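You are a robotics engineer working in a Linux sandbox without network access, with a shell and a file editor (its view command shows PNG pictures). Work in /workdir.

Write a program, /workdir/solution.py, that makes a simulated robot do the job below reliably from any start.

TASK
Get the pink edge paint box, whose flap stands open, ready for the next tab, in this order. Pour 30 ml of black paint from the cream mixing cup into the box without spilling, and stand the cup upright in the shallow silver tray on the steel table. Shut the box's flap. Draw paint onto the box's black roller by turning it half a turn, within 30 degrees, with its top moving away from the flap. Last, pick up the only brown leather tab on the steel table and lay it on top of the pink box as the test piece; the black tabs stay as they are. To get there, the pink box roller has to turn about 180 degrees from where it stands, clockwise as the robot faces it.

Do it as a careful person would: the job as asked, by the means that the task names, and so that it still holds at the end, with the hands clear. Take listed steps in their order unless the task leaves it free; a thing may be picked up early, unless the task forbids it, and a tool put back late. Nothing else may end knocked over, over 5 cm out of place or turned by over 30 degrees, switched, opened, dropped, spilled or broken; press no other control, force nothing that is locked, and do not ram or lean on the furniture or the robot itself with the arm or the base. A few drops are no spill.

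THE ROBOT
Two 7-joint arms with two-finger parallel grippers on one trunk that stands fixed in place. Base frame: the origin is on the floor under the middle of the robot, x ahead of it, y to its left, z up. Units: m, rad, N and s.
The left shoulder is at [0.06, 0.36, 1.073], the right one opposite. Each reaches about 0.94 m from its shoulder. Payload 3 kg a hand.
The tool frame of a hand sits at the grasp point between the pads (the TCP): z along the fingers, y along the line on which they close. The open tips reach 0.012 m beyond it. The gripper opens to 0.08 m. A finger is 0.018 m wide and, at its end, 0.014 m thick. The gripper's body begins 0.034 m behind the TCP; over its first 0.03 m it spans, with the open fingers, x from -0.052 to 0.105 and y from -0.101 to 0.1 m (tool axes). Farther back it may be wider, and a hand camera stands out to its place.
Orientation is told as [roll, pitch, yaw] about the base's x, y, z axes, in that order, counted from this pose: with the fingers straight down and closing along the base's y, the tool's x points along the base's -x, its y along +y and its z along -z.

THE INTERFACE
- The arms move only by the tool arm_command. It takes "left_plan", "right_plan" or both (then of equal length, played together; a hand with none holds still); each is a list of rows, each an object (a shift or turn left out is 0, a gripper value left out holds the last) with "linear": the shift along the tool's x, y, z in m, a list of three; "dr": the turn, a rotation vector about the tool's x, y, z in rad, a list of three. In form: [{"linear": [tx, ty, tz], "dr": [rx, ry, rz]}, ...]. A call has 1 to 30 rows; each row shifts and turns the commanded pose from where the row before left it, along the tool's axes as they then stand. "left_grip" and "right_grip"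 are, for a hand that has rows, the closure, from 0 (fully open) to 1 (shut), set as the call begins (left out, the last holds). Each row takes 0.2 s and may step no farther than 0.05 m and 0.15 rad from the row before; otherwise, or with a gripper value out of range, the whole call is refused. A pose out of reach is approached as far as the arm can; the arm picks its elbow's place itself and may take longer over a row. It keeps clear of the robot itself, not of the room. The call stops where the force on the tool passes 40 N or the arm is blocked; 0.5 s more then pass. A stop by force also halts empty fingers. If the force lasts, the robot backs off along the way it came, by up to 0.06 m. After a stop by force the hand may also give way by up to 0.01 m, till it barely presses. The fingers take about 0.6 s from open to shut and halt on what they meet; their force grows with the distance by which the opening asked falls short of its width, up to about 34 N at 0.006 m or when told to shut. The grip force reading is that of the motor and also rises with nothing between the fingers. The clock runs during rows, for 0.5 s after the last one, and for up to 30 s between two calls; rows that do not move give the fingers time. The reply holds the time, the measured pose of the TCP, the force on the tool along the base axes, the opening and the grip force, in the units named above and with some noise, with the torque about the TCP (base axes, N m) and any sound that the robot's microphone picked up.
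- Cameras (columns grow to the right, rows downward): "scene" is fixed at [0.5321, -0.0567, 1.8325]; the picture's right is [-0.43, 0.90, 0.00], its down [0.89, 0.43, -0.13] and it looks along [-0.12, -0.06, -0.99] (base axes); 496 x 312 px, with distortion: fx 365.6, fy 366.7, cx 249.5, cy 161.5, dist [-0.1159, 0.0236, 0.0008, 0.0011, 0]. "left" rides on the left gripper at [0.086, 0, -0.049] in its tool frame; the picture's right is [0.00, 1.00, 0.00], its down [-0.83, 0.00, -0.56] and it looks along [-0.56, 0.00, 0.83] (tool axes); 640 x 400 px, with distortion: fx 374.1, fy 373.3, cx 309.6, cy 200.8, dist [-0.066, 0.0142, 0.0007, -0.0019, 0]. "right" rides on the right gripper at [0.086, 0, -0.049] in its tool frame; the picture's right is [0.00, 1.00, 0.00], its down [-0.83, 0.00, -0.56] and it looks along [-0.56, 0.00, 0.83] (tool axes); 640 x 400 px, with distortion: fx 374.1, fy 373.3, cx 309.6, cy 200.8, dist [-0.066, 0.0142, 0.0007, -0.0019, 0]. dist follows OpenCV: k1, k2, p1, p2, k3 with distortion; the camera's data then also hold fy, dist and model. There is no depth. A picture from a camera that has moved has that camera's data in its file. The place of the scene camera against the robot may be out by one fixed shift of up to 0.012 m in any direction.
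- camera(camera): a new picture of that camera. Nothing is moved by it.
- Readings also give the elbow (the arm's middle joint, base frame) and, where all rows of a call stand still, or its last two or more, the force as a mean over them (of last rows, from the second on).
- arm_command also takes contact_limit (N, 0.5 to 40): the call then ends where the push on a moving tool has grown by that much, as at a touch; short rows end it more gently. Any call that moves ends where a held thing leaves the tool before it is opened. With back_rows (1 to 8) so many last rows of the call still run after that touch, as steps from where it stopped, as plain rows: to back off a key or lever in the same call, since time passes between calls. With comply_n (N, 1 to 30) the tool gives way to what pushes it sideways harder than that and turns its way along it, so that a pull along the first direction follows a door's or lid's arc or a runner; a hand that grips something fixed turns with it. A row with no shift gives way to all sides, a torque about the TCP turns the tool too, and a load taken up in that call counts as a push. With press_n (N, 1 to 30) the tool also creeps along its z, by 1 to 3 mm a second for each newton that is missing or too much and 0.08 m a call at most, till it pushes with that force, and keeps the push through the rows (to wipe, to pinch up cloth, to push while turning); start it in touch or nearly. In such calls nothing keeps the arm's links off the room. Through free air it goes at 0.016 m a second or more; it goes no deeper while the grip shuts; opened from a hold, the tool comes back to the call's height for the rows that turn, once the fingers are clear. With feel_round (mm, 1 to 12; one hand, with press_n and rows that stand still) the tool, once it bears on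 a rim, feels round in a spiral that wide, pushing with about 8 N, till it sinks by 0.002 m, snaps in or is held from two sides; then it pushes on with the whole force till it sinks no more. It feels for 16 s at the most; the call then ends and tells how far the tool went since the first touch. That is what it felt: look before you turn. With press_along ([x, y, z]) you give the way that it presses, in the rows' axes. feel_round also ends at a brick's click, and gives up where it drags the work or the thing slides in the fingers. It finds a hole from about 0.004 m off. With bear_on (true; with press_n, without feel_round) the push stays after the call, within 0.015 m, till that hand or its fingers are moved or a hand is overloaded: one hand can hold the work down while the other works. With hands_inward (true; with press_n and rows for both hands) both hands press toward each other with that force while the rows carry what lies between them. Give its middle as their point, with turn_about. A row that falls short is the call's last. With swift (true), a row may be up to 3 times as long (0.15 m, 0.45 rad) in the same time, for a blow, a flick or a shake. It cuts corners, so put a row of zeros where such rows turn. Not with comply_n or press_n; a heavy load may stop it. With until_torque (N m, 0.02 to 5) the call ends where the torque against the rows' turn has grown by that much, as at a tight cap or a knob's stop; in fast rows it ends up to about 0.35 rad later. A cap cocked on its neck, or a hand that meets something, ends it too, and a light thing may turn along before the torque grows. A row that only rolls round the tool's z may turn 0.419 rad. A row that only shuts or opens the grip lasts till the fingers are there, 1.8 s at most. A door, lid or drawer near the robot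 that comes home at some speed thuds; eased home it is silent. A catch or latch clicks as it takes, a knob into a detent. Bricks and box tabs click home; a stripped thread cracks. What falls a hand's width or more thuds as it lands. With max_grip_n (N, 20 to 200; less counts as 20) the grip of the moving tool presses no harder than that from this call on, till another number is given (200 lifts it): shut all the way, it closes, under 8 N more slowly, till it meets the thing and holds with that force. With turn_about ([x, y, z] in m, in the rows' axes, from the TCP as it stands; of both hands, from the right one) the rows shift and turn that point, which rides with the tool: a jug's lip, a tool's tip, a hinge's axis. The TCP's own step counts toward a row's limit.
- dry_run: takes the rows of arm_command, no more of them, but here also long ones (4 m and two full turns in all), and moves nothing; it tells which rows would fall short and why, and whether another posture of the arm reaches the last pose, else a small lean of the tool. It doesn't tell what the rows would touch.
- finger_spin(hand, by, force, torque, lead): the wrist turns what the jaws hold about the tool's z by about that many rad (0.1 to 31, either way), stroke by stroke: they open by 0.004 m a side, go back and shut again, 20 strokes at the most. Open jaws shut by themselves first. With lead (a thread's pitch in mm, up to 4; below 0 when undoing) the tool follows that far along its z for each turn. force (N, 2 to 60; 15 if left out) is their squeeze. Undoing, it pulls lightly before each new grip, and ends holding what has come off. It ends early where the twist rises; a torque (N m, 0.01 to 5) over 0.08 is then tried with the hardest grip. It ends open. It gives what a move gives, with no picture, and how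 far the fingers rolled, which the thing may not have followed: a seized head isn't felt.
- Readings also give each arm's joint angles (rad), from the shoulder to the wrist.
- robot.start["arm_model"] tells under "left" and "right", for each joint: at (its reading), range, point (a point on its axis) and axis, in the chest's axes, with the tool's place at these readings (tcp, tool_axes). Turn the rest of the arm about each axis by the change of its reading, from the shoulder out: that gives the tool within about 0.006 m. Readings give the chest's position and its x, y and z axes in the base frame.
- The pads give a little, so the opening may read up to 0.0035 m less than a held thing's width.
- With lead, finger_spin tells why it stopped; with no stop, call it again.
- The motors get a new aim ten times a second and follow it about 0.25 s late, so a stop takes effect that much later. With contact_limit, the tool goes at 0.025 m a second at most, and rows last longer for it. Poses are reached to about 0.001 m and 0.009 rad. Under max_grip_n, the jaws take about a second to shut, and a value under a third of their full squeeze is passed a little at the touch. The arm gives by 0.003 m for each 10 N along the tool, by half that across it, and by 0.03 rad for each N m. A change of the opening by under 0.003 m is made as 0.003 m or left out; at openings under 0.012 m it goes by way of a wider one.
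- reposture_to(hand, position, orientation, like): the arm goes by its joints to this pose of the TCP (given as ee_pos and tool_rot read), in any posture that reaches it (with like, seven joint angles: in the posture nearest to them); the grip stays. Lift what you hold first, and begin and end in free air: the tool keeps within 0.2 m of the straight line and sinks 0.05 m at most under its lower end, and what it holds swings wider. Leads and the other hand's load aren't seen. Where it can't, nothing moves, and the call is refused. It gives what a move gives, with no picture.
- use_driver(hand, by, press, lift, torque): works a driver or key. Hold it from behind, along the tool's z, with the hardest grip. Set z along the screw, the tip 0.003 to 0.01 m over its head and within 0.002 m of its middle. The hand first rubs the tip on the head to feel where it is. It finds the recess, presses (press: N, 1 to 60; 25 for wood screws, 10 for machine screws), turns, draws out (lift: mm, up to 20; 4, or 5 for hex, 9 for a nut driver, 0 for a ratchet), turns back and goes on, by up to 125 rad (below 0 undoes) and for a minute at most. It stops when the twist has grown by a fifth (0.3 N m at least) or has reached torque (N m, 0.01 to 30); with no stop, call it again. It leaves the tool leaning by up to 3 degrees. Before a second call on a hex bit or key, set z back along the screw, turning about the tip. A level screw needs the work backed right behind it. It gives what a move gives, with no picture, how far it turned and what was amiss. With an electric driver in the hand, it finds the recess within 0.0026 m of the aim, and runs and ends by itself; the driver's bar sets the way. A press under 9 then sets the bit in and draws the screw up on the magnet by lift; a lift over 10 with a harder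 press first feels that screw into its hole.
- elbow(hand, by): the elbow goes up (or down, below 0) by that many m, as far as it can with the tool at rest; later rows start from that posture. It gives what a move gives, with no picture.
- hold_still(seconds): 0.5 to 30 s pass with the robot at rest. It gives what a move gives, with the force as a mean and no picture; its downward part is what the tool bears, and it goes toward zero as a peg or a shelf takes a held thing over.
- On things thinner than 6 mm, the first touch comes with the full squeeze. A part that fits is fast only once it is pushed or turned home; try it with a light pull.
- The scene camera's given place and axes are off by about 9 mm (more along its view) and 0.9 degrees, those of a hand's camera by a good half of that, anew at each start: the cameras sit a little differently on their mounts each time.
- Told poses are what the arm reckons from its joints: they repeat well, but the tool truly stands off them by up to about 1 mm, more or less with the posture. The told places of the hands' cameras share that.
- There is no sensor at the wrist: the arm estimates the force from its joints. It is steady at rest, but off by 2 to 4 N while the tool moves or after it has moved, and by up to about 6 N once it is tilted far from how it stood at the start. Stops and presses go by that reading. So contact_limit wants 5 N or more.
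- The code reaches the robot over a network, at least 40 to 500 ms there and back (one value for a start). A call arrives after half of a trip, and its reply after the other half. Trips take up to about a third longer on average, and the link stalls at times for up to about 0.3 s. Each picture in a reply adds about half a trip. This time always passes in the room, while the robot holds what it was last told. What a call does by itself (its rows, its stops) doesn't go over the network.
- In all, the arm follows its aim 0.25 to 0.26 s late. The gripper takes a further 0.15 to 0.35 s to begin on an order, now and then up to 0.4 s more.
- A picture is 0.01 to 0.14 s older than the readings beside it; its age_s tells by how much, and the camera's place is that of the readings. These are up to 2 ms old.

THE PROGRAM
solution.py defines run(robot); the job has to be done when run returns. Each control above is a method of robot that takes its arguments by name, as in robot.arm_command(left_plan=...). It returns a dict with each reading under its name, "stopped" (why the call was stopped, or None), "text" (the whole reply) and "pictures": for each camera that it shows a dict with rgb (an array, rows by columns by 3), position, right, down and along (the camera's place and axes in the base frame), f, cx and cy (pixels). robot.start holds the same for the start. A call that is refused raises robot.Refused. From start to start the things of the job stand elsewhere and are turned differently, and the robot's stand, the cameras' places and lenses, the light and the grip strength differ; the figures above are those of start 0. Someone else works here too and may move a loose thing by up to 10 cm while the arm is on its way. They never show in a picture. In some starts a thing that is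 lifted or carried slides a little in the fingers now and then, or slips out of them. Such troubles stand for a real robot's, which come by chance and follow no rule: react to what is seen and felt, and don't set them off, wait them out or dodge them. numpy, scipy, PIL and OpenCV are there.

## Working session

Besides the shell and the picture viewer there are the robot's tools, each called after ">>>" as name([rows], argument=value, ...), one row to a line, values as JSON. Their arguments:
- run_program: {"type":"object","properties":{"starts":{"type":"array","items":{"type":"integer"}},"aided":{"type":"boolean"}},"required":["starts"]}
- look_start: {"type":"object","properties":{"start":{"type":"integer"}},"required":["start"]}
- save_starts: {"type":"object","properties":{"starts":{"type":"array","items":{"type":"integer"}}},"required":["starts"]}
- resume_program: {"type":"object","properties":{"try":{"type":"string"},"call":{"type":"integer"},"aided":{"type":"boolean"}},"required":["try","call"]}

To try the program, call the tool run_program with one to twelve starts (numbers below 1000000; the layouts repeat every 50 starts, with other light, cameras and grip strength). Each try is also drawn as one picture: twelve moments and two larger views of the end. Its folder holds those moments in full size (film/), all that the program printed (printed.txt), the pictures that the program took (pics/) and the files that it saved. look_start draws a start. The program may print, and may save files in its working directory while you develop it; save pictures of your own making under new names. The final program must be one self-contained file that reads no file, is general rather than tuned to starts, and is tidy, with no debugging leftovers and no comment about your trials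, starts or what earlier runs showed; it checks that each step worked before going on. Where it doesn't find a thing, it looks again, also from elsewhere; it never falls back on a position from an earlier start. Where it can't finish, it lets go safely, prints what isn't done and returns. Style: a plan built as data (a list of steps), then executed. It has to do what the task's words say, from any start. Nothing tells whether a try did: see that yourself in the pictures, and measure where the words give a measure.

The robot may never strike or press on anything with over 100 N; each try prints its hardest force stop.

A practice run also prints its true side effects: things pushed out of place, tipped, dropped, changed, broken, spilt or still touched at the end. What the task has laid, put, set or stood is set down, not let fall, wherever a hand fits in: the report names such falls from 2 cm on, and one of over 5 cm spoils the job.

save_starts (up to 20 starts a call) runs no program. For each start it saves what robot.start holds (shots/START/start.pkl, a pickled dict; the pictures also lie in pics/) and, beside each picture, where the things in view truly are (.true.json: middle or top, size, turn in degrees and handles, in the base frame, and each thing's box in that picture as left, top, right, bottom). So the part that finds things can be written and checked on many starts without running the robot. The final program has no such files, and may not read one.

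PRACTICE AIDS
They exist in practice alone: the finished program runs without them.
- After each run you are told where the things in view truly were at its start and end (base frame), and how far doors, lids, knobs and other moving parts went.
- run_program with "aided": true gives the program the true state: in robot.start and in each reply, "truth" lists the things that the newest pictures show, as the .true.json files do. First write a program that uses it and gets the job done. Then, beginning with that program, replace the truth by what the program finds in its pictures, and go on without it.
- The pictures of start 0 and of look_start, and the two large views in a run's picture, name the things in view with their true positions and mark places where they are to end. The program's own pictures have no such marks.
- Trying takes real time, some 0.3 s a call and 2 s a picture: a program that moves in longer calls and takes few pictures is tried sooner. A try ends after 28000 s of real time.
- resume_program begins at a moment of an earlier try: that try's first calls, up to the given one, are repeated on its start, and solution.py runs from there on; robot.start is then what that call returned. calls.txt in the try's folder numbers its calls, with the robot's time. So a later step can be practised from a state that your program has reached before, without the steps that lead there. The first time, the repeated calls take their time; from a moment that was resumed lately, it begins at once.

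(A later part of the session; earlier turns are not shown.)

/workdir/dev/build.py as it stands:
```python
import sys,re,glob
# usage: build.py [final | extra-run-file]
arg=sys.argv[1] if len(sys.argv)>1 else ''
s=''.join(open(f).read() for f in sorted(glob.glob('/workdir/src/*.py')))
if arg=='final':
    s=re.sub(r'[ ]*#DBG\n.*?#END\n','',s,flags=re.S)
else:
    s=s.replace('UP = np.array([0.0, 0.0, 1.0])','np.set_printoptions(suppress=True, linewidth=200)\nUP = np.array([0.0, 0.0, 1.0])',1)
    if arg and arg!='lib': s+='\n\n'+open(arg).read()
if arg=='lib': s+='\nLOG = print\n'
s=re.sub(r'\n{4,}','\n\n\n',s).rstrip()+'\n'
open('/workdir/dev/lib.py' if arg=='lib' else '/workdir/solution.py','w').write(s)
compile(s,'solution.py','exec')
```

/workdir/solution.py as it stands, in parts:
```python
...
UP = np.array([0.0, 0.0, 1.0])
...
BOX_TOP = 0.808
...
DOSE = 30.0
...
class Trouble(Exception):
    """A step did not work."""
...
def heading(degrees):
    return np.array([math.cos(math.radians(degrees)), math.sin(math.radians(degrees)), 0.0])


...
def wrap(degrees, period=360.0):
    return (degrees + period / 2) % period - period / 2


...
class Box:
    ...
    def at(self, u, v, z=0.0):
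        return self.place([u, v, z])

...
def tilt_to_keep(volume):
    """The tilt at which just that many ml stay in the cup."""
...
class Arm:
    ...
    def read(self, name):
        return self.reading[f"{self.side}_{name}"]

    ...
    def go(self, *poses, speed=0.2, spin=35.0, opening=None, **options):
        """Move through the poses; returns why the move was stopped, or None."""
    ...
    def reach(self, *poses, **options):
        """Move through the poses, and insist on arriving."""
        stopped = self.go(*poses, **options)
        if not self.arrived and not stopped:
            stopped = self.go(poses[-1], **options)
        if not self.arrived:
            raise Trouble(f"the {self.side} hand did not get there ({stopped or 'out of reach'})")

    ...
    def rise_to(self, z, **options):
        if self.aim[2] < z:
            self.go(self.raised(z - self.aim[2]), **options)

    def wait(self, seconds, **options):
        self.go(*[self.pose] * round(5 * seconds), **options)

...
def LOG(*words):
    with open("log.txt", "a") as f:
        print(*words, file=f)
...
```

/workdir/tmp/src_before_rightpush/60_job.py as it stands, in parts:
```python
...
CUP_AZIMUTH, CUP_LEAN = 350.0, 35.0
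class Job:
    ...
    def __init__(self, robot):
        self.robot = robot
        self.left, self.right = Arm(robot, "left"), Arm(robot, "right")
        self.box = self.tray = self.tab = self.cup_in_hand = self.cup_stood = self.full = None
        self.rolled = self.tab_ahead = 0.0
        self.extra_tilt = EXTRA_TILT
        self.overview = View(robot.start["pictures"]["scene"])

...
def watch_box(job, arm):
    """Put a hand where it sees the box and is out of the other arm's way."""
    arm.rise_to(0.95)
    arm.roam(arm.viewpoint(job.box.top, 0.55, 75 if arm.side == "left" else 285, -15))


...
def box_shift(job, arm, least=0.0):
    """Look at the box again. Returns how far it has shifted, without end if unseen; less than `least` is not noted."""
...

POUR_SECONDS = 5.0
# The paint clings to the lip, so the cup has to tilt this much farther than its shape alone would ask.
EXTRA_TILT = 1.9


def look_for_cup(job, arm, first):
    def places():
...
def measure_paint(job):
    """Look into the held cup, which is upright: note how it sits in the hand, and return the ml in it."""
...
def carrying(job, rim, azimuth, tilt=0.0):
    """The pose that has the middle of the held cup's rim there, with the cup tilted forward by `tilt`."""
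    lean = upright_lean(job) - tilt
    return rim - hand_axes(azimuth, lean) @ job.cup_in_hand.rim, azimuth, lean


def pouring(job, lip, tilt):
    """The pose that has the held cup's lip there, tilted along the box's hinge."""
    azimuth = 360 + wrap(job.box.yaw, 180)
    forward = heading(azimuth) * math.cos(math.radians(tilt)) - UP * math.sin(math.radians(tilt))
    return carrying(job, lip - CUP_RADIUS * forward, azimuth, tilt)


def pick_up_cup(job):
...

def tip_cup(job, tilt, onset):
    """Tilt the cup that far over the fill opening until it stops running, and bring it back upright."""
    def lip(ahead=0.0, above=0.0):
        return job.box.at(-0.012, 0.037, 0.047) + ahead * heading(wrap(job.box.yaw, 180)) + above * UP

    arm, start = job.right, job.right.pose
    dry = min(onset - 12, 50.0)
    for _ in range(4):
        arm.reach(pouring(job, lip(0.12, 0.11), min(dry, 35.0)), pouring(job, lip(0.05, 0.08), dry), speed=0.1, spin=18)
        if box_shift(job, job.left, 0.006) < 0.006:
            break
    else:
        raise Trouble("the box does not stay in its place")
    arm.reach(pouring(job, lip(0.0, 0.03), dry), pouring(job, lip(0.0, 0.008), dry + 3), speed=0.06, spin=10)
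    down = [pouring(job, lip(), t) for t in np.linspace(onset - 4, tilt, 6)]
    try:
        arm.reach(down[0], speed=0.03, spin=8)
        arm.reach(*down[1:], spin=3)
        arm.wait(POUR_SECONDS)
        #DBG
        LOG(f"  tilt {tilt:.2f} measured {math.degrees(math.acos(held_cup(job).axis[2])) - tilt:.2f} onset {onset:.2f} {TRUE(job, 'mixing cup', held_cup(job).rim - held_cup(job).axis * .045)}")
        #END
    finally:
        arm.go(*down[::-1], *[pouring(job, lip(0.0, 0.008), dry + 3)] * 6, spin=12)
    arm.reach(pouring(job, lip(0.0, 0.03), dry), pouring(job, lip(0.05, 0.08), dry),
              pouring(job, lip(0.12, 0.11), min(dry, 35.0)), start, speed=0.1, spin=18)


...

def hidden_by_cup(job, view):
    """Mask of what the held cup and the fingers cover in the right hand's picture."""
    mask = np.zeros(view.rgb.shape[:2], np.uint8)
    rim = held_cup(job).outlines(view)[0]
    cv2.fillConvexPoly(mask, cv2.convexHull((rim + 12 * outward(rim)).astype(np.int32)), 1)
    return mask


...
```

>>> run_program(starts=[1,2,3,5,7,9], aided=true)

```text
start 1: the program ran to its end; ended at 223 s after 91 calls; force stops 0; side effects: waste cup is still touched; picture: runs/054_start1/film.png
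truly, at the start (base frame, m): mixing cup middle [0.521, -0.254, 0.795], turned 64.0 degrees; edge paint box middle [0.36, -0.194, 0.788], turned -95.0 degrees; drying tray middle [0.921, -0.191, 0.758], turned -2.0 degrees; pink paint box flap middle [0.36, -0.195, 0.838], turned to 115.0 degrees (shut 0.0, open 115.0); pink box roller middle [0.358, -0.224, 0.794], turned to 0.0 degrees (shut 0.0, open 360.0); leather tab middle [0.447, 0.014, 0.753], turned -79.0 degrees; leather tab middle [0.478, -0.017, 0.761], turned 74.0 degrees; leather tab middle [0.439, 0.028, 0.751], turned -40.0 degrees; leather tab middle [0.462, -0.042, 0.761], turned -64.0 degrees; leather tab middle [0.37, 0.003, 0.751], turned -68.0 degrees; leather tab middle [0.441, -0.044, 0.758], turned 54.0 degrees; leather tab middle [0.47, 0.025, 0.752], turned 75.0 degrees; leather tab middle [0.482, 0.03, 0.754], turned 33.0 degrees; leather tab middle [0.485, -0.04, 0.763], turned 6.0 degrees; leather tab middle [0.465, 0.002, 0.751], turned -96.0 degrees; leather tab middle [0.488, -0.025, 0.759], turned -56.0 degrees
truly, at the end (base frame, m): mixing cup middle [0.522, -0.195, 0.903], turned 65.0 degrees; edge paint box middle [0.36, -0.194, 0.788], turned -95.0 degrees; drying tray middle [0.921, -0.191, 0.758], turned -2.0 degrees; pink paint box flap middle [0.36, -0.195, 0.838], turned to 115.0 degrees (shut 0.0, open 115.0); leather tab middle [0.484, -0.164, 0.753], turned -30.0 degrees; leather tab middle [0.522, -0.143, 0.754], turned 49.0 degrees; leather tab middle [0.493, -0.147, 0.754], turned -25.0 degrees; leather tab middle [0.473, -0.146, 0.759], turned -12.0 degrees; leather tab middle [0.591, -0.157, 0.764], turned 36.0 degrees; leather tab middle [0.56, -0.157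, 0.754], turned 63.0 degrees; leather tab middle [0.539, -0.155, 0.751], turned -28.0 degrees; leather tab middle [0.46, -0.144, 0.761], turned 11.0 degrees; leather tab middle [0.537, -0.123, 0.758], turned -58.0 degrees; leather tab middle [0.592, -0.163, 0.76], turned 22.0 degrees; leather tab middle [0.545, -0.133, 0.753], turned 8.0 degrees; leather tab middle [0.516, -0.136, 0.751], turned -7.0 degrees
truly, parts that move: pink paint box flap turns from 0 (shut) to 115 (open) degrees: 115 at the start, 115 to 115 on the way, 115 at the end; pink box roller turns from 0 (shut) to 360 (open) degrees: 0 at the start, 0 to 0 on the way, 0 at the end
Done.

start 2: the program ran to its end; ended at 202 s after 91 calls; force stops 0; side effects: waste cup is still touched; picture: runs/054_start2/film.png
truly, at the start (base frame, m): mixing cup middle [0.556, -0.136, 0.795], turned 88.0 degrees; edge paint box middle [0.41, -0.094, 0.788], turned -95.0 degrees; drying tray middle [0.75, -0.145, 0.758], turned 0.0 degrees; pink paint box flap middle [0.41, -0.095, 0.838], turned to 115.0 degrees (shut 0.0, open 115.0); pink box roller middle [0.408, -0.124, 0.794], turned to 0.0 degrees (shut 0.0, open 360.0); leather tab middle [0.491, 0.347, 0.751], turned -144.0 degrees; leather tab middle [0.534, -0.064, 0.753], turned -30.0 degrees; round bamboo stand middle [0.424, -0.099, 0.759], turned -90.0 degrees; leather tab middle [0.641, -0.057, 0.764], turned 36.0 degrees; leather tab middle [0.642, -0.063, 0.76], turned 22.0 degrees; leather tab middle [0.523, -0.046, 0.759], turned -12.0 degrees; leather tab middle [0.51, -0.044, 0.761], turned 11.0 degrees; leather tab middle [0.61, -0.057, 0.754], turned 63.0 degrees; leather tab middle [0.543, -0.047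, 0.754], turned -25.0 degrees; leather tab middle [0.52, -0.053, 0.753], turned 18.0 degrees; leather tab middle [0.589, -0.055, 0.751], turned -28.0 degrees
truly, at the end (base frame, m): mixing cup middle [0.572, -0.096, 0.902], turned 91.0 degrees; edge paint box middle [0.41, -0.094, 0.788], turned -95.0 degrees; drying tray middle [0.75, -0.145, 0.758], turned 0.0 degrees; pink paint box flap middle [0.41, -0.095, 0.838], turned to 115.0 degrees (shut 0.0, open 115.0); leather tab middle [0.491, 0.347, 0.751], turned -144.0 degrees; leather tab middle [0.534, -0.064, 0.753], turned -30.0 degrees; leather tab middle [0.572, -0.043, 0.754], turned 49.0 degrees; leather tab middle [0.543, -0.047, 0.754], turned -25.0 degrees; leather tab middle [0.523, -0.046, 0.759], turned -12.0 degrees; leather tab middle [0.61, -0.057, 0.754], turned 63.0 degrees; leather tab middle [0.589, -0.055, 0.751], turned -28.0 degrees; leather tab middle [0.641, -0.057, 0.764], turned 36.0 degrees; leather tab middle [0.51, -0.044, 0.761], turned 11.0 degrees; leather tab middle [0.587, -0.023, 0.758], turned -58.0 degrees; leather tab middle [0.642, -0.063, 0.76], turned 22.0 degrees; leather tab middle [0.566, -0.036, 0.751], turned -7.0 degrees
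truly, parts that move: pink paint box flap turns from 0 (shut) to 115 (open) degrees: 115 at the start, 115 to 115 on the way, 115 at the end; pink box roller turns from 0 (shut) to 360 (open) degrees: 0 at the start, 0 to 0 on the way, 0 at the end
Done.

start 3: the program ran to its end; ended at 208 s after 91 calls; force stops 0; side effects: waste cup is still touched; picture: runs/054_start3/film.png
truly, at the start (base frame, m): mixing cup middle [0.719, -0.224, 0.795], turned -3.0 degrees; edge paint box middle [0.36, -0.194, 0.788], turned -95.0 degrees; drying tray middle [0.892, -0.215, 0.758], turned 80.0 degrees; pink paint box flap middle [0.36, -0.195, 0.838], turned to 115.0 degrees (shut 0.0, open 115.0); pink box roller middle [0.358, -0.224, 0.794], turned to 0.0 degrees (shut 0.0, open 360.0); leather tab middle [0.627, -0.015, 0.762], turned 18.0 degrees; leather tab middle [0.639, -0.011, 0.761], turned 20.0 degrees; leather tab middle [0.639, 0.019, 0.759], turned -7.0 degrees; leather tab middle [0.611, 0.001, 0.757], turned -78.0 degrees; leather tab middle [0.598, 0.026, 0.756], turned 18.0 degrees; leather tab middle [0.652, -0.004, 0.76], turned -21.0 degrees; leather tab middle [0.641, -0.027, 0.759], turned -39.0 degrees; leather tab middle [0.572, 0.04, 0.758], turned -68.0 degrees; leather tab middle [0.584, 0.014, 0.755], turned -13.0 degrees; leather tab middle [0.661, -0.031, 0.762], turned -12.0 degrees; leather tab middle [0.561, 0.01, 0.757], turned 51.0 degrees
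truly, at the end (base frame, m): mixing cup middle [0.525, -0.195, 0.903], turned -8.0 degrees; edge paint box middle [0.36, -0.194, 0.788], turned -95.0 degrees; drying tray middle [0.892, -0.215, 0.758], turned 80.0 degrees; pink paint box flap middle [0.36, -0.195, 0.838], turned to 115.0 degrees (shut 0.0, open 115.0); leather tab middle [0.484, -0.164, 0.753], turned -30.0 degrees; leather tab middle [0.522, -0.143, 0.754], turned 49.0 degrees; leather tab middle [0.493, -0.147, 0.754], turned -25.0 degrees; leather tab middle [0.473, -0.146, 0.759], turned -12.0 degrees; leather tab middle [0.56, -0.157, 0.754], turned 63.0 degrees; leather tab middle [0.539, -0.155, 0.751], turned -28.0 degrees; leather tab middle [0.591, -0.157, 0.764], turned 36.0 degrees; leather tab middle [0.46, -0.144, 0.761], turned 11.0 degrees; leather tab middle [0.537, -0.123, 0.758], turned -58.0 degrees; leather tab middle [0.592, -0.163, 0.76], turned 22.0 degrees; leather tab middle [0.516, -0.136, 0.751], turned -7.0 degrees; leather tab middle [0.545, -0.133, 0.753], turned 8.0 degrees
truly, parts that move: pink paint box flap turns from 0 (shut) to 115 (open) degrees: 115 at the start, 115 to 115 on the way, 115 at the end; pink box roller turns from 0 (shut) to 360 (open) degrees: 0 at the start, 0 to 0 on the way, 0 at the end
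Done.

start 5: the program ran to its end; ended at 207 s after 91 calls; force stops 0; side effects: waste cup is still touched; picture: runs/054_start5/film.png
truly, at the start (base frame, m): mixing cup middle [0.59, -0.18, 0.795], turned -90.0 degrees; edge paint box middle [0.41, -0.144, 0.788], turned -95.0 degrees; drying tray middle [0.75, -0.195, 0.758], turned 0.0 degrees; pink paint box flap middle [0.41, -0.145, 0.838], turned to 115.0 degrees (shut 0.0, open 115.0); pink box roller middle [0.408, -0.174, 0.794], turned to 0.0 degrees (shut 0.0, open 360.0); leather tab middle [0.363, 0.271, 0.751], turned 87.0 degrees; leather tab middle [0.622, 0.09, 0.758], turned -68.0 degrees; leather tab middle [0.689, 0.127, 0.758], turned -51.0 degrees; leather tab middle [0.672, 0.113, 0.756], turned -4.0 degrees; leather tab middle [0.595, 0.08, 0.758], turned -39.0 degrees; leather tab middle [0.692, 0.101, 0.759], turned 30.0 degrees; leather tab middle [0.611, 0.09, 0.756], turned 33.0 degrees; leather tab middle [0.644, 0.098, 0.754], turned 14.0 degrees; leather tab middle [0.677, 0.121, 0.755], turned 25.0 degrees; leather tab middle [0.648, 0.076, 0.756], turned 18.0 degrees; leather tab middle [0.569, 0.092, 0.758], turned 1.0 degrees
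truly, at the end (base frame, m): mixing cup middle [0.572, -0.144, 0.904], turned -90.0 degrees; edge paint box middle [0.41, -0.144, 0.788], turned -95.0 degrees; drying tray middle [0.75, -0.195, 0.758], turned 0.0 degrees; pink paint box flap middle [0.41, -0.145, 0.838], turned to 115.0 degrees (shut 0.0, open 115.0); leather tab middle [0.363, 0.271, 0.751], turned 87.0 degrees; leather tab middle [0.534, -0.114, 0.753], turned -30.0 degrees; leather tab middle [0.523, -0.096, 0.759], turned -12.0 degrees; leather tab middle [0.572, -0.093, 0.754], turned 49.0 degrees; leather tab middle [0.543, -0.097, 0.754], turned -25.0 degrees; leather tab middle [0.61, -0.107, 0.754], turned 63.0 degrees; leather tab middle [0.589, -0.105, 0.751], turned -28.0 degrees; leather tab middle [0.641, -0.107, 0.764], turned 36.0 degrees; leather tab middle [0.51, -0.094, 0.761], turned 11.0 degrees; leather tab middle [0.587, -0.073, 0.758], turned -58.0 degrees; leather tab middle [0.642, -0.113, 0.76], turned 22.0 degrees; leather tab middle [0.566, -0.086, 0.751], turned -7.0 degrees
truly, parts that move: pink paint box flap turns from 0 (shut) to 115 (open) degrees: 115 at the start, 115 to 115 on the way, 115 at the end; pink box roller turns from 0 (shut) to 360 (open) degrees: 0 at the start, 0 to 0 on the way, 0 at the end
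Done.

start 7: the program ran to its end; ended at 202 s after 91 calls; force stops 0; side effects: waste cup is still touched; picture: runs/054_start7/film.png
truly, at the start (base frame, m): mixing cup middle [0.568, -0.211, 0.795], turned 61.0 degrees; edge paint box middle [0.41, -0.144, 0.788], turned -95.0 degrees; drying tray middle [0.893, -0.156, 0.758], turned -91.0 degrees; pink paint box flap middle [0.41, -0.145, 0.838], turned to 115.0 degrees (shut 0.0, open 115.0); pink box roller middle [0.408, -0.174, 0.794], turned to 0.0 degrees (shut 0.0, open 360.0); leather tab middle [0.454, 0.062, 0.751], turned 122.0 degrees; leather tab middle [0.42, 0.053, 0.751], turned -68.0 degrees; leather tab middle [0.396, 0.064, 0.751], turned -66.0 degrees; leather tab middle [0.374, 0.057, 0.751], turned -88.0 degrees; leather tab middle [0.471, -0.025, 0.76], turned -30.0 degrees; leather tab middle [0.491, 0.006, 0.758], turned 54.0 degrees; leather tab middle [0.39, -0.018, 0.751], turned -58.0 degrees; leather tab middle [0.476, -0.002, 0.754], turned 37.0 degrees; leather tab middle [0.482, -0.026, 0.758], turned 3.0 degrees; leather tab middle [0.512, 0.008, 0.761], turned -64.0 degrees; leather tab middle [0.497, 0.064, 0.753], turned -79.0 degrees
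truly, at the end (base frame, m): mixing cup middle [0.572, -0.144, 0.904], turned 62.0 degrees; edge paint box middle [0.41, -0.144, 0.788], turned -95.0 degrees; drying tray middle [0.893, -0.156, 0.758], turned -91.0 degrees; pink paint box flap middle [0.41, -0.145, 0.838], turned to 115.0 degrees (shut 0.0, open 115.0); leather tab middle [0.454, 0.062, 0.751], turned 122.0 degrees; leather tab middle [0.534, -0.114, 0.753], turned -30.0 degrees; leather tab middle [0.572, -0.093, 0.754], turned 49.0 degrees; leather tab middle [0.543, -0.097, 0.754], turned -25.0 degrees; leather tab middle [0.523, -0.096, 0.759], turned -12.0 degrees; leather tab middle [0.641, -0.107, 0.764], turned 36.0 degrees; leather tab middle [0.61, -0.107, 0.754], turned 63.0 degrees; leather tab middle [0.589, -0.105, 0.751], turned -28.0 degrees; leather tab middle [0.51, -0.094, 0.761], turned 11.0 degrees; leather tab middle [0.587, -0.073, 0.758], turned -57.0 degrees; leather tab middle [0.642, -0.113, 0.76], turned 22.0 degrees; leather tab middle [0.595, -0.083, 0.753], turned 8.0 degrees
truly, parts that move: pink paint box flap turns from 0 (shut) to 115 (open) degrees: 115 at the start, 115 to 115 on the way, 115 at the end; pink box roller turns from 0 (shut) to 360 (open) degrees: 0 at the start, 0 to 0 on the way, 0 at the end
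Done.

start 9: the program ran to its end; ended at 214 s after 91 calls; force stops 0; side effects: waste cup is still touched; picture: runs/054_start9/film.png
truly, at the start (base frame, m): mixing cup middle [0.65, -0.194, 0.795], turned -23.0 degrees; edge paint box middle [0.46, -0.144, 0.788], turned -95.0 degrees; drying tray middle [0.8, -0.195, 0.758], turned 0.0 degrees; pink paint box flap middle [0.46, -0.145, 0.838], turned to 115.0 degrees (shut 0.0, open 115.0); pink box roller middle [0.458, -0.174, 0.794], turned to 0.0 degrees (shut 0.0, open 360.0); leather tab middle [0.498, 0.35, 0.751], turned 128.0 degrees; wiping rag middle [0.536, 0.193, 0.76], its own corners [[0.457, 0.237, 0.759], [0.462, 0.141, 0.762], [0.61, 0.12, 0.757], [0.602, 0.213, 0.76]], 39% lying open; leather tab middle [0.619, 0.092, 0.758], turned 1.0 degrees; leather tab middle [0.599, 0.126, 0.751], turned -45.0 degrees; leather tab middle [0.582, 0.08, 0.754], turned 33.0 degrees; leather tab middle [0.616, 0.082, 0.756], turned -33.0 degrees; leather tab middle [0.609, 0.073, 0.757], turned 5.0 degrees; leather tab middle [0.57, 0.075, 0.752], turned 75.0 degrees; leather tab middle [0.626, 0.097, 0.753], turned 3.0 degrees; leather tab middle [0.539, 0.078, 0.751], turned -40.0 degrees; leather tab middle [0.616, 0.076, 0.754], turned 3.0 degrees
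truly, at the end (base frame, m): mixing cup middle [0.623, -0.144, 0.903], turned -22.0 degrees; edge paint box middle [0.46, -0.144, 0.788], turned -95.0 degrees; drying tray middle [0.8, -0.195, 0.758], turned 0.0 degrees; pink paint box flap middle [0.46, -0.145, 0.838], turned to 115.0 degrees (shut 0.0, open 115.0); leather tab middle [0.498, 0.35, 0.751], turned 128.0 degrees; leather tab middle [0.584, -0.114, 0.753], turned -30.0 degrees; leather tab middle [0.622, -0.093, 0.754], turned 49.0 degrees; leather tab middle [0.593, -0.097, 0.754], turned -25.0 degrees; leather tab middle [0.573, -0.096, 0.759], turned -12.0 degrees; leather tab middle [0.66, -0.107, 0.754], turned 63.0 degrees; leather tab middle [0.691, -0.107, 0.764], turned 36.0 degrees; leather tab middle [0.639, -0.105, 0.751], turned -28.0 degrees; leather tab middle [0.56, -0.094, 0.761], turned 11.0 degrees; leather tab middle [0.637, -0.073, 0.758], turned -58.0 degrees; leather tab middle [0.692, -0.113, 0.76], turned 22.0 degrees; leather tab middle [0.645, -0.083, 0.753], turned 8.0 degrees
truly, parts that move: pink paint box flap turns from 0 (shut) to 115 (open) degrees: 115 at the start, 115 to 115 on the way, 115 at the end; pink box roller turns from 0 (shut) to 360 (open) degrees: 0 at the start, 0 to 0 on the way, 0 at the end
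Done.
```

```bash
cd /workdir; for d in runs/054_start*; do echo "$(basename $d): $(grep 'dip head' $d/log.txt | sed -E 's/ *dip head ([0-9.]+) hold ([0-9]+) from ([0-9.]+) dose (.*)/[\1,\2 @\3] \4/' | tr '\n' ' ')"; done
```

```text
054_start1: [4.0,2 @65.17] 3.86 [5.5,0 @61.31] 4.33 [4.0,6 @56.99] 5.11 [4.0,2 @51.88] 2.81 [5.5,0 @49.07] 3.72 [4.0,6 @45.35] 4.98 
054_start2: [4.0,2 @62.35] 2.90 [5.5,0 @59.46] 5.75 [4.0,6 @53.71] 5.61 [4.0,2 @48.09] 3.26 [5.5,0 @44.83] 3.52 [4.0,6 @41.31] 4.74 
054_start3: [4.0,2 @66.88] 3.16 [5.5,0 @63.72] 5.66 [4.0,6 @58.05] 6.47 [4.0,2 @51.58] 2.80 [5.5,0 @48.78] 4.17 [4.0,6 @44.60] 4.75 
054_start5: [4.0,2 @61.58] 4.55 [5.5,0 @57.03] 4.50 [4.0,6 @52.52] 5.24 [4.0,2 @47.28] 2.86 [5.5,0 @44.42] 3.59 [4.0,6 @40.82] 3.94 
054_start7: [4.0,2 @64.06] 4.42 [5.5,0 @59.64] 4.69 [4.0,6 @54.95] 5.87 [4.0,2 @49.08] 2.95 [5.5,0 @46.13] 3.67 [4.0,6 @42.46] 4.57 
054_start9: [4.0,2 @65.75] 3.13 [5.5,0 @62.62] 3.25 [4.0,6 @59.37] 4.86 [4.0,2 @54.52] 2.59 [5.5,0 @51.92] 3.57 [4.0,6 @48.36] 3.59 
```

```bash
cd /workdir; python - <<'E'
p='src/60_job.py'
s=open(p).read()
s=s.replace('''POUR_SECONDS = 5.0
# The paint clings to the lip, so the cup has to tilt this much farther than its shape alone would ask.
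EXTRA_TILT = 1.9
''','''# The paint clings to the lip, so the cup has to tilt this much farther than its shape alone would ask.
EXTRA_TILT = 1.9
# The last ml are poured in timed dips: how far past the onset, what a dip gives, and what each row of rest adds.
DIP_TILT, DIP_DOSE, ROW_DOSE = 4.0, 2.0, 0.6
''')
s=s.replace("        self.extra_tilt = EXTRA_TILT\n","")
a=s.index('def tip_cup'); b=s.index('def hidden_by_cup')
s=s[:a]+'''def dosing(volume, missing):
    """The tilts, row by row, that pour most of what is missing from a cup that holds `volume` ml."""
    onset = tilt_to_keep(volume)
    if missing > 10:
        tilt, rising, resting = tilt_to_keep(volume - missing + 5) + EXTRA_TILT, 18, 27
    else:
        tilt, rising, resting = onset + DIP_TILT, 7, int(np.clip(round((missing - DIP_DOSE) / ROW_DOSE), 0, 7))
    return np.r_[np.linspace(onset - 4, tilt, rising + 1), [tilt] * resting, np.linspace(tilt, onset - 4, 6)[1:]]


def tip_cup(job, tilts):
    """Take the cup through these tilts over the fill opening, and bring it back upright."""
    def lip(ahead=0.0, above=0.0):
        return job.box.at(-0.012, 0.037, 0.047) + ahead * heading(wrap(job.box.yaw, 180)) + above * UP

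    arm, start = job.right, job.right.pose
    dry = min(tilts[0] - 8, 50.0)
    for _ in range(4):
        arm.reach(pouring(job, lip(0.12, 0.11), min(dry, 35.0)), pouring(job, lip(0.05, 0.08), dry), speed=0.1, spin=18)
        if box_shift(job, job.left, 0.006) < 0.006:
            break
    else:
        raise Trouble("the box does not stay in its place")
    arm.reach(pouring(job, lip(0.0, 0.03), dry), pouring(job, lip(0.0, 0.008), dry + 3), speed=0.06, spin=10)
    arm.reach(pouring(job, lip(), tilts[0]), speed=0.03, spin=8)
    arm.go(*[pouring(job, lip(), tilt) for tilt in tilts[1:]], pouring(job, lip(0.0, 0.008), dry + 3), spin=12)
    arm.go(*[pouring(job, lip(0.0, 0.008), dry + 3)] * 3, spin=12)
    arm.reach(pouring(job, lip(0.0, 0.03), dry), pouring(job, lip(0.05, 0.08), dry),
              pouring(job, lip(0.12, 0.11), min(dry, 35.0)), start, speed=0.1, spin=18)


def pour(job):
    pick_up_cup(job)
    watch_box(job, job.left)
    arm = job.right
    arm.rise_to(BOX_TOP + 0.12, speed=0.08)
    rim = job.box.top + [0.0, 0.0, 0.14] + max(0.16, 0.52 - job.box.top[0]) * heading(0)
    arm.reach(carrying(job, rim, CUP_AZIMUTH), speed=0.1, spin=10)
    arm.wait(1.0)
    left = measure_paint(job)
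    if job.full is None:
        job.full = left
    for _ in range(7):
        missing = DOSE - (job.full - left)
        if missing < 0.6 * DIP_DOSE:
            break
        tip_cup(job, dosing(left, missing))
        arm.wait(3.0)
        left = measure_paint(job)
        #DBG
        LOG(f"  poured {job.full - left:.2f} of {job.full:.1f}, missed {missing:.2f}")
        #END
    print(f"Poured {job.full - left:.1f} ml.")
    if abs(job.full - left - DOSE) > 4:
        raise Trouble(f"{job.full - left:.0f} ml went into the box")


'''+s[b:]
open(p,'w').write(s)
E
python dev/build.py; grep -n "extra_tilt\|POUR_SECONDS" solution.py
```

```text
(no output)
```

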